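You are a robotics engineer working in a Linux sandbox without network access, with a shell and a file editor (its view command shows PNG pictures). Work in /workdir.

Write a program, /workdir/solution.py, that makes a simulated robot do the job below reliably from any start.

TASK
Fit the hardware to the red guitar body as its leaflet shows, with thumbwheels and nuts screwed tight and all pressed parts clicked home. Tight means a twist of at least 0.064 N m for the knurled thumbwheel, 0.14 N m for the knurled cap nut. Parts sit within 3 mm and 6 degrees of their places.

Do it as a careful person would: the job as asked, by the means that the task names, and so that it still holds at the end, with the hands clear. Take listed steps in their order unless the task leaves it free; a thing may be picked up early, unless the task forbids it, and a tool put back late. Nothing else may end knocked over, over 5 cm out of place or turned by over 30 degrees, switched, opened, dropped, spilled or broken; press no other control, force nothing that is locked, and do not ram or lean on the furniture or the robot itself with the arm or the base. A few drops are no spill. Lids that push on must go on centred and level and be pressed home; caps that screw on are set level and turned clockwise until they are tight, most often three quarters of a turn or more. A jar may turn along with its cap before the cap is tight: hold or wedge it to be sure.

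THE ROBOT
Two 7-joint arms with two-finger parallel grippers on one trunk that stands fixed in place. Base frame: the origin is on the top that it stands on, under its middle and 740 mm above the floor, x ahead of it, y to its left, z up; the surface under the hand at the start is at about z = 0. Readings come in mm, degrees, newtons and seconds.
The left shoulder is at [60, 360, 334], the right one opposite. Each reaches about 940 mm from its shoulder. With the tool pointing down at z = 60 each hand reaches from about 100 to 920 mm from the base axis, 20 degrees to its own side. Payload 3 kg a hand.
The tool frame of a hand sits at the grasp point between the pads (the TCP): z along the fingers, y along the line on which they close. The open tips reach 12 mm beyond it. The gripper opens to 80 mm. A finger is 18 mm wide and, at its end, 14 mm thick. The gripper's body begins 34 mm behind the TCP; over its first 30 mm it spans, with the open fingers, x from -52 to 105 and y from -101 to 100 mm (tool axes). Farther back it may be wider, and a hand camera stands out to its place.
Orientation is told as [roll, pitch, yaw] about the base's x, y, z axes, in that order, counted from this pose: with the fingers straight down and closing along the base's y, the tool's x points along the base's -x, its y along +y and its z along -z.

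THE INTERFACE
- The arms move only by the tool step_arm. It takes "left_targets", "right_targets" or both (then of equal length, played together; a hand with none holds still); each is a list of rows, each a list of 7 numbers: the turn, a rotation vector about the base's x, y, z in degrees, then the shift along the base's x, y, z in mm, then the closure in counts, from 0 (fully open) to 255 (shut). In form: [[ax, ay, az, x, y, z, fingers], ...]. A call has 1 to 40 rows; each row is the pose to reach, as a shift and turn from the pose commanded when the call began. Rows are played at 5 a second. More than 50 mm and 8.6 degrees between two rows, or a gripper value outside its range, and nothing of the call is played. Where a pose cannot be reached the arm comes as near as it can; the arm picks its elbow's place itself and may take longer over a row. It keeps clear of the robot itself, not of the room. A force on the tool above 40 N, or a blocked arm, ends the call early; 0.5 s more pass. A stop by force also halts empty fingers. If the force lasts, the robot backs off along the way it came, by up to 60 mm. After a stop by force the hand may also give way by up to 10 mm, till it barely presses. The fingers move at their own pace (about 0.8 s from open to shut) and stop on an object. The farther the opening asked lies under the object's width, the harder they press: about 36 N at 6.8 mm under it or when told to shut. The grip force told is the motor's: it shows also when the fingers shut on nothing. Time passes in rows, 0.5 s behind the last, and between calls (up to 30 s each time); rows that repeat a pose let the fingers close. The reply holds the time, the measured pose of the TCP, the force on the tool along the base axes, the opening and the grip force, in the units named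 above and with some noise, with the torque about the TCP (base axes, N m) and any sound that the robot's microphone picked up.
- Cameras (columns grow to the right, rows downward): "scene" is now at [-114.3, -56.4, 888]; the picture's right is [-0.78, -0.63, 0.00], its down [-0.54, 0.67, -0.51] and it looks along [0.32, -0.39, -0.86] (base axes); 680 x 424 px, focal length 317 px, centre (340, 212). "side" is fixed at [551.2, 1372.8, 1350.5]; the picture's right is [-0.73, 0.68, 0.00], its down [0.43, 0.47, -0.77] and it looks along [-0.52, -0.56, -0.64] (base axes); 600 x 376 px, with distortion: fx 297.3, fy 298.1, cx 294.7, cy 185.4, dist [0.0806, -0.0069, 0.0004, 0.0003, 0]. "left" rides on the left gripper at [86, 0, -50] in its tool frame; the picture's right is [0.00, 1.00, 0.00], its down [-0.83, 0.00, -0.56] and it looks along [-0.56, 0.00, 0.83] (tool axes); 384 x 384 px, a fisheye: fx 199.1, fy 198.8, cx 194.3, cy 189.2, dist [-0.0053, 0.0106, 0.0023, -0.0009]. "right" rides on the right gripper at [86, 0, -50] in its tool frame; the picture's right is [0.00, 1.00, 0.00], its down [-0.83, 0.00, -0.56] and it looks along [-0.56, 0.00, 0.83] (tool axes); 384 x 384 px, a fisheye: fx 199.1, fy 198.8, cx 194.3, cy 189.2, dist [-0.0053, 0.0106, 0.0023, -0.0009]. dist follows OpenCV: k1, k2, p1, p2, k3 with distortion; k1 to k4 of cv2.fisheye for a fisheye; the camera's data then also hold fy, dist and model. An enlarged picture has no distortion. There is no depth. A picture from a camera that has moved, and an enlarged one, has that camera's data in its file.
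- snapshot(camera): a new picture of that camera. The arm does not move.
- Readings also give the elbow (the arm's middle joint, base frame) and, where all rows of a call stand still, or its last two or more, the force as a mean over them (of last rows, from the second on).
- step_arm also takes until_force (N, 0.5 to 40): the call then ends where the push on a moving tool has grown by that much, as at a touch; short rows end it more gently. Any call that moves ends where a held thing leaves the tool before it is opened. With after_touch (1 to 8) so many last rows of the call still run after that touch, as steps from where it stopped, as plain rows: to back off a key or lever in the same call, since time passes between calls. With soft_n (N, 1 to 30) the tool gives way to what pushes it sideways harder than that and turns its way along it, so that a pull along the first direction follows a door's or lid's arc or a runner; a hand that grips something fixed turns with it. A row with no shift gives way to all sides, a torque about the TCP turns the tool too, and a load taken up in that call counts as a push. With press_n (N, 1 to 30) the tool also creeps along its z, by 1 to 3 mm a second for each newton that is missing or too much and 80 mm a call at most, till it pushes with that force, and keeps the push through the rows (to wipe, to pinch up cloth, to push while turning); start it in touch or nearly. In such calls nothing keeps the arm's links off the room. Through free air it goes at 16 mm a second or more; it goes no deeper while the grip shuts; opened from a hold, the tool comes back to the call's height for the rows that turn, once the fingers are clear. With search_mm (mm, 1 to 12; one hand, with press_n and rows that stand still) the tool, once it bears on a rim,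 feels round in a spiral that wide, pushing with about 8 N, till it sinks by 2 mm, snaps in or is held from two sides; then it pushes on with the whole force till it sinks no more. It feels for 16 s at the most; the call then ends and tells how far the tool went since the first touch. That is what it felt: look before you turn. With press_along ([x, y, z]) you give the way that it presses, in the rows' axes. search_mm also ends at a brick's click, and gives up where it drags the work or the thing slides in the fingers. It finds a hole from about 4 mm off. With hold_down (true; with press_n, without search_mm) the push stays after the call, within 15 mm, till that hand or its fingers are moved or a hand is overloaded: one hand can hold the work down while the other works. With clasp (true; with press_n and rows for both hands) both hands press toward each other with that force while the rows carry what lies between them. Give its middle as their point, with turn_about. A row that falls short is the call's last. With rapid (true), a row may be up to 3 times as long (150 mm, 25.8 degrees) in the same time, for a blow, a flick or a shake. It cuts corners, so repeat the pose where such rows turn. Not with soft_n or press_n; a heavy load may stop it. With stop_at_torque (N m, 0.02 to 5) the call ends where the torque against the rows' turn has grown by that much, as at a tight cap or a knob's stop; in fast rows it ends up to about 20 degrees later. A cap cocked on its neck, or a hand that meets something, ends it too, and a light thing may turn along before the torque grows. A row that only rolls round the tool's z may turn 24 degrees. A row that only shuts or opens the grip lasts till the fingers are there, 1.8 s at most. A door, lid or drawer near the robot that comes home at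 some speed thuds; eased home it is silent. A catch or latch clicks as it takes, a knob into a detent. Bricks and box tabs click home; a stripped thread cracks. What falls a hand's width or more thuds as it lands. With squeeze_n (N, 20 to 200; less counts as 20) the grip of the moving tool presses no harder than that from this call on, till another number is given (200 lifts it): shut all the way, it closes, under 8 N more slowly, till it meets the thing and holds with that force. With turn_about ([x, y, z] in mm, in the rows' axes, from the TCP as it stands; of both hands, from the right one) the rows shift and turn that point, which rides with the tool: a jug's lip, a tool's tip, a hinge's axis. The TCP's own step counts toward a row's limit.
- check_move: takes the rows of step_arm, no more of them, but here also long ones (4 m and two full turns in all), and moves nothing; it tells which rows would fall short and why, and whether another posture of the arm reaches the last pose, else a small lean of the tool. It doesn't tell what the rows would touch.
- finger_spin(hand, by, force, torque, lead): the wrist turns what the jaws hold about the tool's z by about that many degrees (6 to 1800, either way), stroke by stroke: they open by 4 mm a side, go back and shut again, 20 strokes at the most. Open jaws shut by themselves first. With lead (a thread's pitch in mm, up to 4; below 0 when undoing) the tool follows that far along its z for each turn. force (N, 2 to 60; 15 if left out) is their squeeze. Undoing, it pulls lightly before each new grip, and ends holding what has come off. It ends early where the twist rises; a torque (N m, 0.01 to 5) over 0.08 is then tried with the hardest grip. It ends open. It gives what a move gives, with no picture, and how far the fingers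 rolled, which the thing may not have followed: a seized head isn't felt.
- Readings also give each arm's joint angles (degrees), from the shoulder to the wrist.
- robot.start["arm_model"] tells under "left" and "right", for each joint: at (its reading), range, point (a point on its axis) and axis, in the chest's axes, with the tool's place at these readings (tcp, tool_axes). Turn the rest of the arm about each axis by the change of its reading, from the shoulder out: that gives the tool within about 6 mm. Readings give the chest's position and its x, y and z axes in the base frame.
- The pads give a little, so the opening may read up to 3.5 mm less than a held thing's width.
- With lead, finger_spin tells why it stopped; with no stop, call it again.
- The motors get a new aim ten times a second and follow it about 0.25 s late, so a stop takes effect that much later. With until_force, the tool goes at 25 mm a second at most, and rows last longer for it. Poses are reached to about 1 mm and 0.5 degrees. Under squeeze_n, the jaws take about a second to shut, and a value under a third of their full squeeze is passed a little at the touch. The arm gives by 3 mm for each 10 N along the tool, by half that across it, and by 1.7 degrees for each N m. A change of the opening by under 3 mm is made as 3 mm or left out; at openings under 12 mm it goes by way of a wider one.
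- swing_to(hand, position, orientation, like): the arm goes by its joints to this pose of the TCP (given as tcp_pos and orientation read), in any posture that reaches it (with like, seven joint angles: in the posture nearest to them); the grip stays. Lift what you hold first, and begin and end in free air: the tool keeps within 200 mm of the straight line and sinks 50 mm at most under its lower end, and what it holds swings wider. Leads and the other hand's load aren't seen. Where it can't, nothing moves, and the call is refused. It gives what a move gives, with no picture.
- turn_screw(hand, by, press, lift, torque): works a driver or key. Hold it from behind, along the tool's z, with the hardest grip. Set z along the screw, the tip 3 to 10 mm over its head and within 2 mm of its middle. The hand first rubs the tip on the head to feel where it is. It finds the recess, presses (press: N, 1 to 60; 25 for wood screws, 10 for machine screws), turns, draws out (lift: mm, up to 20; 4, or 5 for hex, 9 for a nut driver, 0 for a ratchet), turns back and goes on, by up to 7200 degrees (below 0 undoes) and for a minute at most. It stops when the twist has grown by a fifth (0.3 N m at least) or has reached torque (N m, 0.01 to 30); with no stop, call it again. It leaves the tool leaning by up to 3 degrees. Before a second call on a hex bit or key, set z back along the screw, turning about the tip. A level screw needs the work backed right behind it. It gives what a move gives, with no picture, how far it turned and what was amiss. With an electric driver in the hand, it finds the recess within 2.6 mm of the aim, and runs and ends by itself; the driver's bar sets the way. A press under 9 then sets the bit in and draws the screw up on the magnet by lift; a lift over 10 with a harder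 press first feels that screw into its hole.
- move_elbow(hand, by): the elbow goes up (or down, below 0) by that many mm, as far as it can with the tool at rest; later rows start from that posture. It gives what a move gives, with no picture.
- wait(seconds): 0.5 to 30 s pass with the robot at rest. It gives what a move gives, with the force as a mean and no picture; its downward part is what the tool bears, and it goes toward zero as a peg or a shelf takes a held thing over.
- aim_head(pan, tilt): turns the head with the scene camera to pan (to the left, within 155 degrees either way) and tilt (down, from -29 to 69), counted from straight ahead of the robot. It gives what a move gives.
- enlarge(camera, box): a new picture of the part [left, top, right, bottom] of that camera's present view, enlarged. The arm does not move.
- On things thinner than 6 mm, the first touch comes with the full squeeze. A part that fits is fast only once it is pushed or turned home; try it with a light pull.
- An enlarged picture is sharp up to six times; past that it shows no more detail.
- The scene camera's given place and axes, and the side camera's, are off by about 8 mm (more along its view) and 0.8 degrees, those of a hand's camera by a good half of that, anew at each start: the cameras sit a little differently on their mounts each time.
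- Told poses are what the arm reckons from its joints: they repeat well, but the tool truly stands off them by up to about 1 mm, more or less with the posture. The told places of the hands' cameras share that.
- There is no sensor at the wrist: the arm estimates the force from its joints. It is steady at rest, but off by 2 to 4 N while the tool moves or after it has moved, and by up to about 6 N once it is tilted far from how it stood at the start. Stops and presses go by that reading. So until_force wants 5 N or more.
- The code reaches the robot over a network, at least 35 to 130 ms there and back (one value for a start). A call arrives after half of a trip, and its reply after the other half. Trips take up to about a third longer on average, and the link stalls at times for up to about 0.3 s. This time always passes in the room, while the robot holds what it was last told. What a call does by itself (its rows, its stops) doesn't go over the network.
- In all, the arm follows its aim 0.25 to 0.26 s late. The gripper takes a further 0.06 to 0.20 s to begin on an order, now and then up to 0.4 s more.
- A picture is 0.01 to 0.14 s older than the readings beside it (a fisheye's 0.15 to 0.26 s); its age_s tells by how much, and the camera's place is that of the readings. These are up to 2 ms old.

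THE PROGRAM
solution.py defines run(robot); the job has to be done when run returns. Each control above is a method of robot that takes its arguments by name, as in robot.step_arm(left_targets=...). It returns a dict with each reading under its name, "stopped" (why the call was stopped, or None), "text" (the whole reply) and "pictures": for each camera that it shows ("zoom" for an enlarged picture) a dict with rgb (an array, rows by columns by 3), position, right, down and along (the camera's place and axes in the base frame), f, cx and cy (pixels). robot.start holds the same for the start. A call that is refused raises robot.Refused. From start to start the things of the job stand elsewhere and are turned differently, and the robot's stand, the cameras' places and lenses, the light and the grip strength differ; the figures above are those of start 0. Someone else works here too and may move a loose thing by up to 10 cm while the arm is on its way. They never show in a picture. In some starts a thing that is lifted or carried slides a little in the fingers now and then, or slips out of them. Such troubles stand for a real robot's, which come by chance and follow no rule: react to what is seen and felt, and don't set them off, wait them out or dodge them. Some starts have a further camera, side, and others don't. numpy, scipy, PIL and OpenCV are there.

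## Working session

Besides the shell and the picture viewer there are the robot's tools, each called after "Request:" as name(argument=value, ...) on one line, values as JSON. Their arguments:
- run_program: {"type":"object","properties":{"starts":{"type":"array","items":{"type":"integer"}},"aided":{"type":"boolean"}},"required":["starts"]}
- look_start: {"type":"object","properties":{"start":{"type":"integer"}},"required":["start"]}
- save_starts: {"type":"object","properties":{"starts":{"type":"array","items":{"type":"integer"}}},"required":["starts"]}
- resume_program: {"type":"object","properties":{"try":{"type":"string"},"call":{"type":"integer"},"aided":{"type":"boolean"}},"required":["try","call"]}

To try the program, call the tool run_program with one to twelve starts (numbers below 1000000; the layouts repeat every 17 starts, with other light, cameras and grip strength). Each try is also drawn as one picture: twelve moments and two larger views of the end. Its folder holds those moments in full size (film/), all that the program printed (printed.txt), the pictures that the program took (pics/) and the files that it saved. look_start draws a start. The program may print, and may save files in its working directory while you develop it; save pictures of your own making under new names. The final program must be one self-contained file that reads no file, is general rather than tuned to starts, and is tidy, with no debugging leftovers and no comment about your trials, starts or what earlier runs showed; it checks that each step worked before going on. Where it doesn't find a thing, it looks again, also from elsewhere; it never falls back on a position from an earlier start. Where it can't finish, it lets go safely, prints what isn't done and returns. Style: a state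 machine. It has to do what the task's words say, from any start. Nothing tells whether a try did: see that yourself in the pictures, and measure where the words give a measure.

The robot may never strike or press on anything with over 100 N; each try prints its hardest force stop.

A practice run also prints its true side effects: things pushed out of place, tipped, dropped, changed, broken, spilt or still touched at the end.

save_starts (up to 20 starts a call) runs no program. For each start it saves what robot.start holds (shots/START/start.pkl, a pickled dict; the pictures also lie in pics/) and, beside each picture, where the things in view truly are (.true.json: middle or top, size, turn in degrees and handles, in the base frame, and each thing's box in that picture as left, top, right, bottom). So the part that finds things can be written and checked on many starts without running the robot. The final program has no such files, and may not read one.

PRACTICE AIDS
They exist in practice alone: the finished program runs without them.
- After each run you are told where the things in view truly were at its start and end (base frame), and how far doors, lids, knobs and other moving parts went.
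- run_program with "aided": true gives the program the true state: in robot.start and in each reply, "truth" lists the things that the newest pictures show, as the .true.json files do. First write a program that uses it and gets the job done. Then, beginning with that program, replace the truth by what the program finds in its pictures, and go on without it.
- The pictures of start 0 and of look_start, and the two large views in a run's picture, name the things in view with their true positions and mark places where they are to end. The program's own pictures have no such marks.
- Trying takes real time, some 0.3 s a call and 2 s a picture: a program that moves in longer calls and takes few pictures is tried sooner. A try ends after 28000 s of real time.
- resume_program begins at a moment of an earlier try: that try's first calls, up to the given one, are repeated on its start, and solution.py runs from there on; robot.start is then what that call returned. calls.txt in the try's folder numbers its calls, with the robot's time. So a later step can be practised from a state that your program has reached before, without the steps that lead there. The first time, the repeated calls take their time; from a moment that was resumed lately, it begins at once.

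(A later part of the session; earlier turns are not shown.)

```bash
cd /workdir; bash dev/sl.sh 042_start620 042_start621 042_start622 042_start627 042_start628 042_start614 042_start617 042_start619 | grep -v "^ *$" | sed -E 's/<< +leads[^>]*>> ?//g; s/  ok [0-9]+\/[0-9]+s //g; s/ mm,//g' | cut -c1-900; grep -c "leant on" runs/042_start*/tap.txt
```

```text
===== 042_start620
 SURVEY@31
  rel 124/171s tailpiece [194 -227 0] left c265 relay tilt3 ;  rel 187/257s toggle switch [524 -266 0] right c44 relay tilt9 ;  rel 231/315s output jack [661 -666 0] right c85 relay tilt19 ;  rel 273/365s knob [674 -535 0] right c235 relay tilt26 ;  rel 315/419s knob [504 -477 0] right c160 relay tilt20 ;  rel 358/475s knob [142 -458 0] right c300 relay tilt42 ;  rel 400/530s knob [242 -470 0] right c161 relay tilt37 ;tailpiece  (-0.1 0.96).;thumbwheel  (-0.3 0.83).;thumbwheel  (+0.1 0.90).;bridge  (+0.1 0.87).;cap nut  (+0.1 0.63).;cap nut  (-0.1 0.64).;battery  (-0.6 1.04).;black pickup  (-1.3 0.78).;gold pickup  (-0.7 0.96).;pickguard  (+0.2 1.19).;pickup ring  (+0.3 1.10).;pickup ring  (+0.2 1.18).;toggle switch  (+0.1 0.63).;output jack  (+0.2 0.63).;control panel  (-0.1 0.73).;switch cap  (+0.0 0.65).;knob  (+0.1 0.85).;knob  (+0.2 0.90).;1749/2754s knob [310 -577 0] right c56 squa
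knob  (+0.2 0.93).;1831/2856s knob [190 23 0] right c75 square tilt0 SNA:h1.5 REL:h0.1! OK (-0.0 0.85). FINISH@1884 <<All the hardware is fitted.>>
===== 042_start621
 SURVEY@34
  rel 128/175s thumbwheel [230 -310 0] left c195 relay tilt2 ;195/270s SIGHT@195 SEEK@196 INSPECT@210 <<INSPECTED thumbwheel [ 656. -630.    4.] yaw56 lie0 -> CHOOSE |>>
  rel 235/321s thumbwheel [656 -630 0] right c204 relay tilt17 ;  rel 270/364s bridge [278 -632 0] right c74 relay tilt0 ;  rel 303/408s cap nut [507 -183 0] right c159 relay tilt7 ;  rel 345/461s black pickup [98 -106 0] left c187 relay tilt5 ;391/522s SIGHT@391 SEEK@392 INSPECT@405 <<INSPECTED knob [ 511. -588.    9.] yaw163 lie0 -> CHOOSE |>>
  rel 431/570s knob [511 -588 0] right c42 relay tilt8 ;  rel 461/607s knob [540 -637 0] right c43 relay tilt5 ;  rel 497/650s knob [147 -542 0] right c160 relay tilt26 ;tailpiece  (-0.2 0.94).;thumbwheel  (+0.3 0.80).;thumbwheel  (+0.2 0.91).;bridge  (+0.2 0.81).;cap nut  (-0.3 0.74).;cap nut  (+0.1 0.90).;1192/2161s battery [611 -16 0] right c37 square tilt0 <<CARRY (battery): the swing was stopped: the held thing left the tool>> RECOVER@1222 SEEK@1224 INSPECT@1230 <<The battery lies tipped by 22 degrees.>> <<INSPECTED battery [ 396. -312.   54.] yaw-29 lie22 -> CHOOSE |>>
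1244/2226s battery [396 -312 37] right c-261 relay tilt1 SET_DOWN@1265 INSPECT@1274 <<INSPECTED battery [170. -37.   8.] yaw0 lie0 -> CHOOSE |>>
battery  (-1.1 0.95).;black pickup  (-1.8 0.88).;gold pickup  (-1.2 1.06).;pickguard  (+0.4 1.08).;pickup ring  (+0.3 1.22).;pickup ring  (+0.2 1.18).;toggle switch  (+0.1 0.59).;output jack  (+0.2 0.70).;control panel  (+0.3 0.72).;switch cap  (-0.2 0.68).;knob  (+0.1 0.81).;knob  (+0.2 0.87).;knob  (+0.3 0.90).;2022/3164s knob [190 -657 0] right c77 square tilt0 SNA:h-0.3! REL:h-0.3! OK (+0.3 0.85). FINISH@2072 <<All the hardware is fitted.>>
===== 042_start622
 SURVEY@31
  rel 128/168s tailpiece [209 -245 0] left c266 relay tilt6 ;193/259s SIGHT@193 SEEK@194 INSPECT@206 <<INSPECTED thumbwheel [ 493. -706.    4.] yaw143 lie0 -> CHOOSE |>>
  rel 231/306s thumbwheel [493 -706 0] right c91 relay tilt14 ;  rel 266/349s thumbwheel [123 -550 0] right c228 relay tilt24 ;310/409s SIGHT@310 tailpiece [230 103 0] right c79 wield tilt52 @347[188 -396][18 -31] c349 tilt48 @362[204 -426][15 -35] c319 tilt26 @381[216 -455][11 -31] c269 tilt27 SET_DOWN@397
  rel 410/618s bridge [225 -476 0] right c172 relay tilt24 ;  rel 447/666s cap nut [579 158 0] right c69 relay tilt14 ;483/713s SIGHT@483 battery [426 -87 0] right c134 relay tilt2 <<PICK (battery): the fingers shut to 0.0 mm>> RECOVER@506 SEEK@509 INSPECT@513 <<INSPECTED battery [413. -91.   8.] yaw-94 lie0 -> CHOOSE |>>
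  rel 528/765s battery [413 -91 0] right c102 relay tilt7 ;556/803s SIGHT@556 gold pickup [113 189 0] right c107 relay tilt17 SET_DOWN@580 <<SET_DOWN (gold pickup): it has slipped out of the fingers>> RECOVER@582 SEEK@583 INSPECT@587 <<INSPECTED gold pickup [120. 187.  10.] yaw170 lie0 -> CHOOSE |>>
  rel 605/860s gold pickup [120 187 0] right c80 relay tilt15 ;639/906s SIGHT@639 tailpiece [230 103 0] right c202 wield tilt38 @685[513 -463][-41 -31] c152 tilt8 SET_DOWN@702
  rel 714/1040s knob [474 -494 0] right c29 relay tilt4 ;  rel 759/1099s knob [579 -537 0] right c41 relay tilt5 ;  rel 804/1155s knob [250 -474 0] right c145 relay tilt23 ;tailpiece  (+0.1 0.94).;thumbwheel  (+0.0 0.81).;thumbwheel  (+0.3 0.97).;bridge  (-0.2 0.79).;cap nut  (+0.0 0.69).;cap nut  (-0.0 0.67).;battery  (+0.1 1.04).;black pickup  (-1.9 0.78).;gold pickup  (-0.7 1.04).;pickguard  (+0.5 1.16).;pickup ring  (+0.4 1.21).;pickup ring  (+0.3 1.19).;toggle switch  (+0.1 0.62).;output jack  (+0.2 0.72).;control panel  (+0.1 0.72).;switch cap  (-0.1 0.62).;knob  (+0.2 0.84).;knob  (+0.2 0.85).;knob  (+0.1 0.85).;2230/3485s knob [190 -607 0] right c176 square tilt0 SNA:h0.8 REL:h-0.3! OK (+0.2 0.86). FINISH@2282 <<All the hardware is fitted.>>
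===== 042_start627
 SURVEY@32
  rel 126/173s tailpiece [60 -586 0] right c234 relay tilt37 ;  rel 162/219s thumbwheel [403 -812 0] right c143 relay tilt21 ;  rel 204/273s cap nut [504 -178 0] right c88 relay tilt3 ;  rel 238/318s battery [194 -324 0] left c256 relay tilt12 ;308/413s SIGHT@308 black pickup [164 -195 0] right c227 relay tilt24 <<LOCATE (black pickup): it is not where it was>> RECOVER@328 SEEK@330 INSPECT@335 <<The black pickup lies tipped by 4 degrees.>> <<INSPECTED black pickup [ 175. -109.   11.] yaw-43 lie4 -> CHOOSE |>>
349/468s black pickup [175 -109 0] right c-212 relay tilt14 SET_DOWN@370 INSPECT@383 <<INSPECTED black pickup [630.   3.  10.] yaw120 lie0 -> CHOOSE |>>
  rel 413/556s output jack [694 -738 0] right c153 relay tilt4 ;471/636s SIGHT@471 tailpiece [110 -697 0] right c64 wield tilt52 @505[502 -563][-42 -43] c143 tilt21 SET_DOWN@516
  rel 526/735s knob [461 -603 0] right c28 relay tilt0 ;  rel 564/783s knob [666 -804 0] right c152 relay tilt9 ;tailpiece  (-0.2 0.97).;thumbwheel  (-0.1 0.82).;thumbwheel  (+0.0 0.80).;bridge  (-0.2 0.83).;cap nut  (-0.4 0.63).;cap nut  (-0.0 0.78).;battery  (-0.3 1.03).;black pickup  (-1.8 0.90).;gold pickup  (-1.4 1.04).;pickguard  (+0.3 1.16).;pickup ring  (+0.1 1.26).;pickup ring  (+0.2 1.18).;toggle switch  (+0.1 0.66).;output jack  (+0.1 0.69).;control panel  (-0.3 0.74).;switch cap  (-0.1 0.59).;knob  (-0.0 0.85).;knob  (+0.3 0.87).;knob  (+0.1 0.91).;  rel 1998/3200s knob [270 -570 0] right c70 relay tilt8 ;2027/3238s knob [270 -657 0] right c33 square tilt0 SNA:h1.1 REL:h-0.0! OK (+0.2 0.85). FINISH@2074 <<All the hardware is fitted.>>
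===== 042_start628
 SURVEY@31
  rel 125/173s thumbwheel [316 -915 0] right c148 relay tilt23 ;  rel 162/223s bridge [125 -588 0] right c222 relay tilt32 ;  rel 194/268s battery [230 -263 0] right c163 relay tilt35 ;230/312s SIGHT@230 black pickup [207 -409 0] left c312 relay tilt3 <<LOCATE (black pickup): the move fell short: out of reach>> RECOVER@280 SEEK@283 INSPECT@299 <<INSPECTED black pickup [ 208. -410.   10.] yaw-101 lie0 -> CHOOSE |>>
312/430s tailpiece [155 -777 0] right c125 wield tilt52 @341[207 -410][8 59] c341 tilt42 @362[218 -355][7 50] c265 tilt40 SET_DOWN@379
  rel 391/601s black pickup [223 -308 0] left c184 relay tilt4 ;432/661s SIGHT@432 SEEK@433 INSPECT@446 <<INSPECTED knob [ 400. -684.    9.] yaw12 lie0 -> CHOOSE |>>
460/700s knob [400 -684 0] right c590 drag[30 -37 0] tilt1 NUDGE@468 INSPECT@475 <<The knob lies tipped by 90 degrees.>> <<INSPECTED knob [ 418. -711.   10.] yaw36 lie90 -> CHOOSE |>>
491/770s knob [418 -711 0] right c-242 relay tilt25 SET_DOWN@512 INSPECT@524 <<INSPECTED knob [ 110. -836.    9.] yaw-151 lie0 -> CHOOSE |>>
tailpiece  (-0.2 0.96).;thumbwheel  (+0.1 0.87).;thumbwheel  (+0.2 0.86).;bridge  (+0.3 0.86).;cap nut  (-0.3 0.62).;cap nut  (-0.2 0.69).;battery  (-1.2 1.13).;black pickup  (-1.8 0.93).;gold pickup  (-1.8 1.12).;pickguard  (+0.2 1.19).;pickup ring  (+0.3 1.25).;pickup ring  (+0.1 1.24).;1508/2596s toggle switch [220 -692 0] right c48 square tilt0 <<LOCATE (toggle switch): it is not where it was>> RECOVER@1517 SEEK@1519 INSPECT@1523 <<INSPECTED toggle switch [ 168. -727.   18.] yaw-20 lie0 -> CHOOSE |>>
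toggle switch  (+0.1 0.64).;output jack  (+0.2 0.65).;control panel  (+0.1 0.73).;switch cap  (+0.0 0.64).;knob  (+0.1 0.91).;knob  (+0.1 0.90).;knob  (-0.0 0.79).;1910/3058s knob [110 -836 0] right c59 square tilt0 SNA:h1.1 REL:h-0.2! OK (+0.3 0.91). FINISH@1959 <<All the hardware is fitted.>>
===== 042_start614
 SURVEY@30
  rel 120/160s tailpiece [304 -389 0] right c163 relay tilt5 ;157/205s SIGHT@157 tailpiece [410 -487 0] right c117 wield tilt52 @195[115 -473][53 -26] c266 tilt42 @214[142 -500][36 -22] c296 tilt38 @230[164 -518][25 -16] c365 tilt41 @247[185 -532][24 -13] c391 tilt28 @265[197 -541][17 2] c689 tilt25 @284[200 -544][2 21] c673 tilt32 @300[201 -532][26 6] c353 tilt35 @326[201 -532][33 13] c443 tilt24 @351[218 -526][34 16] c268 tilt28 SET_DOWN@358
  rel 369/582s bridge [223 -520 0] right c313 relay tilt36 ;  rel 411/633s cap nut [403 368 0] right c46 relay tilt6 ;  rel 450/684s toggle switch [114 -248 0] left c242 relay tilt29 ;  rel 513/771s output jack [257 -444 0] right c154 relay tilt29 ;562/834s SIGHT@562 tailpiece [430 -487 0] right c80 wield tilt52 @595[505 -306][-40 -23] c149 tilt7 SET_DOWN@606
  rel 616/940s knob [466 -330 0] right c140 relay tilt2 ;  rel 653/985s knob [221 -303 0] left c181 relay tilt5 ;tailpiece  (-0.2 0.97).;thumbwheel  (+0.2 0.97).;thumbwheel  (+0.1 0.85).;bridge  (-0.1 0.84).;cap nut  (+0.0 0.62).;cap nut  (-0.2 0.67).;battery  (+0.1 0.99).;black pickup  (-1.1 0.90).;gold pickup  (-1.2 0.96).;pickguard  (+0.2 1.17).;pickup ring  (+0.2 1.11).;pickup ring  (+0.2 1.19).;toggle switch  (+0.1 0.63).;output jack  (+0.1 0.68).;control panel  (-0.1 0.70).;switch cap  (+0.0 0.61).;knob  (+0.1 0.88).;knob  (-0.0 0.82).;knob  (+0.0 0.81).;2054/3222s knob [150 -7 0] right c101 square tilt0 SNA:h0.5 REL:h-0.6! OK (+0.7 0.86). FINISH@2103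 <<All the hardware is fitted.>>
===== 042_start617
 SURVEY@32
  rel 126/173s thumbwheel [210 -316 0] left c272 relay tilt4 ;  rel 194/265s bridge [213 -434 0] right c312 relay tilt34 ;241/334s SIGHT@241 tailpiece [186 -602 0] right c126 wield tilt38 @275[519 -260][1 40] c228 tilt25 @294[519 -233][3 41] c270 tilt30 @311[520 -195][-0 42] c210 tilt24 @333[518 -157][7 49] c254 tilt26 @354[533 -114][-9 41] c155 tilt6 SET_DOWN@370
  rel 380/574s cap nut [523 -74 0] right c118 relay tilt8 ;  rel 415/620s cap nut [556 -16 0] right c57 relay tilt9 ;  rel 457/675s knob [255 -477 0] right c127 relay tilt27 ;tailpiece  (+0.4 0.95).;thumbwheel  (+0.3 0.83).;thumbwheel  (+0.1 0.72).;785/1315s bridge [230 43 0] right c50 square tilt0 <<LOCATE (bridge): it is not where it was>> RECOVER@794 SEEK@796 INSPECT@801 <<INSPECTED bridge [224.  -5.   7.] yaw-119 lie0 -> CHOOSE |>>
bridge  (+0.3 0.77).;cap nut  (+0.0 0.72).;cap nut  (+0.1 0.68).;battery  (+0.5 0.72).;black pickup  (-1.8 0.83).;gold pickup  (-1.1 1.03).;pickguard  (+0.5 1.12).;pickup ring  (+0.5 1.00).;pickup ring  (+0.2 1.11).;toggle switch  (+0.0 0.71).;output jack  (+0.1 0.73).;control panel  (+0.3 0.72).;switch cap  (+0.0 0.64).;knob  (-0.1 0.80).;knob  (-0.0 0.82).;knob  (+0.0 0.83).;1936/3028s knob [313 -519 0] right c141 square tilt0 SNA:h0.6 REL:h-0.8! OK (+0.2 0.86). FINISH@1988 <<All the hardware is fitted.>>
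===== 042_start619
 SURVEY@32
  rel 123/172s thumbwheel [658 -646 0] right c152 relay tilt2 ;  rel 163/223s tailpiece [126 -621 0] right c143 relay tilt0 ;209/311s tailpiece [110 -697 0] right c94 wield tilt52 <<RAKE (tailpiece): it has slipped out of the fingers>> RECOVER@237 SEEK@238 INSPECT@261 <<INSPECTED tailpiece [ 113. -694.    6.] yaw35 lie0 -> CHOOSE |>>
  rel 277/426s tailpiece [113 -694 0] right c53 relay tilt0 ;307/462s tailpiece [130 -697 0] right c77 wield tilt52 @339[198 -422][-15 -50] c257 tilt40 @353[184 -469][22 -17] c277 tilt30 SET_DOWN@366
  rel 377/609s bridge [203 -482 0] right c268 relay tilt36 ;  rel 412/656s cap nut [509 -165 0] right c66 relay tilt7 ;  rel 450/704s black pickup [166 -208 0] right c231 relay tilt26 ;  rel 480/742s toggle switch [679 -762 0] right c122 relay tilt20 ;  rel 521/792s knob [463 -575 0] right c103 relay tilt0 ;  rel 555/834s knob [328 -582 0] right c42 relay tilt1 ;590/879s tailpiece [130 -697 0] right c45 square tilt0 <<LOCATE (tailpiece): it is not where it was>> RECOVER@598 SEEK@600 INSPECT@604 <<INSPECTED tailpiece [ 125. -770.    6.] yaw27 lie0 -> CHOOSE |>>
  rel 621/916s tailpiece [125 -770 0] right c144 relay tilt4 ;tailpiece  (-0.2 0.97).;thumbwheel  (-0.2 0.82).;thumbwheel  (+0.2 0.83).;bridge  (-0.3 0.86).;cap nut  (-0.3 0.77).;cap nut  (+0.0 0.72).;battery  (-0.4 1.00).;1349/2390s black pickup [170 -37 0] right c114 square tilt0 <<INSERT (black pickup): it has slipped out of the fingers>> RECOVER@1378 SEEK@1380 INSPECT@1400 <<INSPECTED black pickup [ 246. -595.   10.] yaw0 lie0 -> SEEK |>> SEEK@1415 INSPECT@1427 <<INSPECTED black pickup [ 462. -570.   10.] yaw0 lie0 -> SEEK |>> SEEK@1447 INSPECT@1458 <<INSPECTED black pickup [189. -78.  10.] yaw27 lie0 -> CHOOSE |>>
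black pickup  (-1.5 0.93).;gold pickup  (-0.7 0.96).;pickguard  (+0.4 1.19).;pickup ring  (+0.1 1.28).;pickup ring  (+0.2 1.19).;toggle switch  (+0.1 0.61).;output jack  (+0.3 0.73).;control panel  (-0.1 0.73).;1914/3046s switch cap [465 -739 22] right c39 square tilt0 <<INSERT (switch cap): it has turned by 47 degrees in the fingers>> RECOVER@1942 <<CARRY (switch cap): it cannot be fitted as it lies in the fingers>> RECOVER@1943 SET_DOWN@1943 INSPECT@1953 <<The switch cap lies tipped by 90 degrees.>> <<INSPECTED switch cap [ 139. -699.    5.] yaw86 lie90 -> CHOOSE |>>
1972/3124s switch cap [139 -699 0] right c-97 relay tilt19 SET_DOWN@2003 INSPECT@2015 <<INSPECTED switch cap [ 114. -698.    9.] yaw-144 lie0 -> CHOOSE |>>
switch cap  (-0.1 0.63).;knob  (+0.4 0.84).;2147/3333s knob [310 -677 0] right c37 square tilt0 <<LOCATE (knob): it is not where it was>> RECOVER@2152 SEEK@2153 INSPECT@2157 <<The knob lies tipped by 90 degrees.>> <<INSPECTED knob [ 245. -600.   10.] yaw-51 lie90 -> CHOOSE |>>
2171/3363s knob [245 -600 0] right c-207 relay tilt28 SET_DOWN@2189 INSPECT@2201 <<INSPECTED knob [ 331. -678.    9.] yaw-93 lie0 -> CHOOSE |>>
knob  (+0.4 0.86).;knob  (+0.3 0.89).;2329/3551s knob [614 -737 0] right c79 square tilt0 SNA:h2.2 REL:h1.1! OK (+0.1 0.89). FINISH@2385 <<All the hardware is fitted.>>
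runs/042_start614/tap.txt:0
runs/042_start616/tap.txt:0
runs/042_start617/tap.txt:0
runs/042_start618/tap.txt:0
runs/042_start619/tap.txt:0
runs/042_start620/tap.txt:0
runs/042_start621/tap.txt:0
runs/042_start622/tap.txt:0
runs/042_start623/tap.txt:0
runs/042_start626/tap.txt:0
runs/042_start627/tap.txt:0
runs/042_start628/tap.txt:0
```

```bash
cd /workdir; ls | head -50; free -m; dmesg 2>/dev/null | tail -5; wc -l src/*.py; ls -d tries/* 2>/dev/null | tail -15
```

```text
dev
pics
runs
shots
solution.py
src
src_v1
src_v2
src_v3
src_v4
src_v5
src_v6
src_v7
src_v8
start0
               total        used        free      shared  buff/cache   available
Mem:            3984         330        3674          13         205        3653
Swap:              0           0           0
    78 src/00_head.py
    98 src/10_kin.py
   195 src/20_shape.py
   286 src/25_parts.py
   120 src/30_room.py
   256 src/40_view.py
   246 src/45_search.py
   338 src/50_arm.py
   412 src/60_grasp.py
   711 src/70_job.py
  2740 total
```

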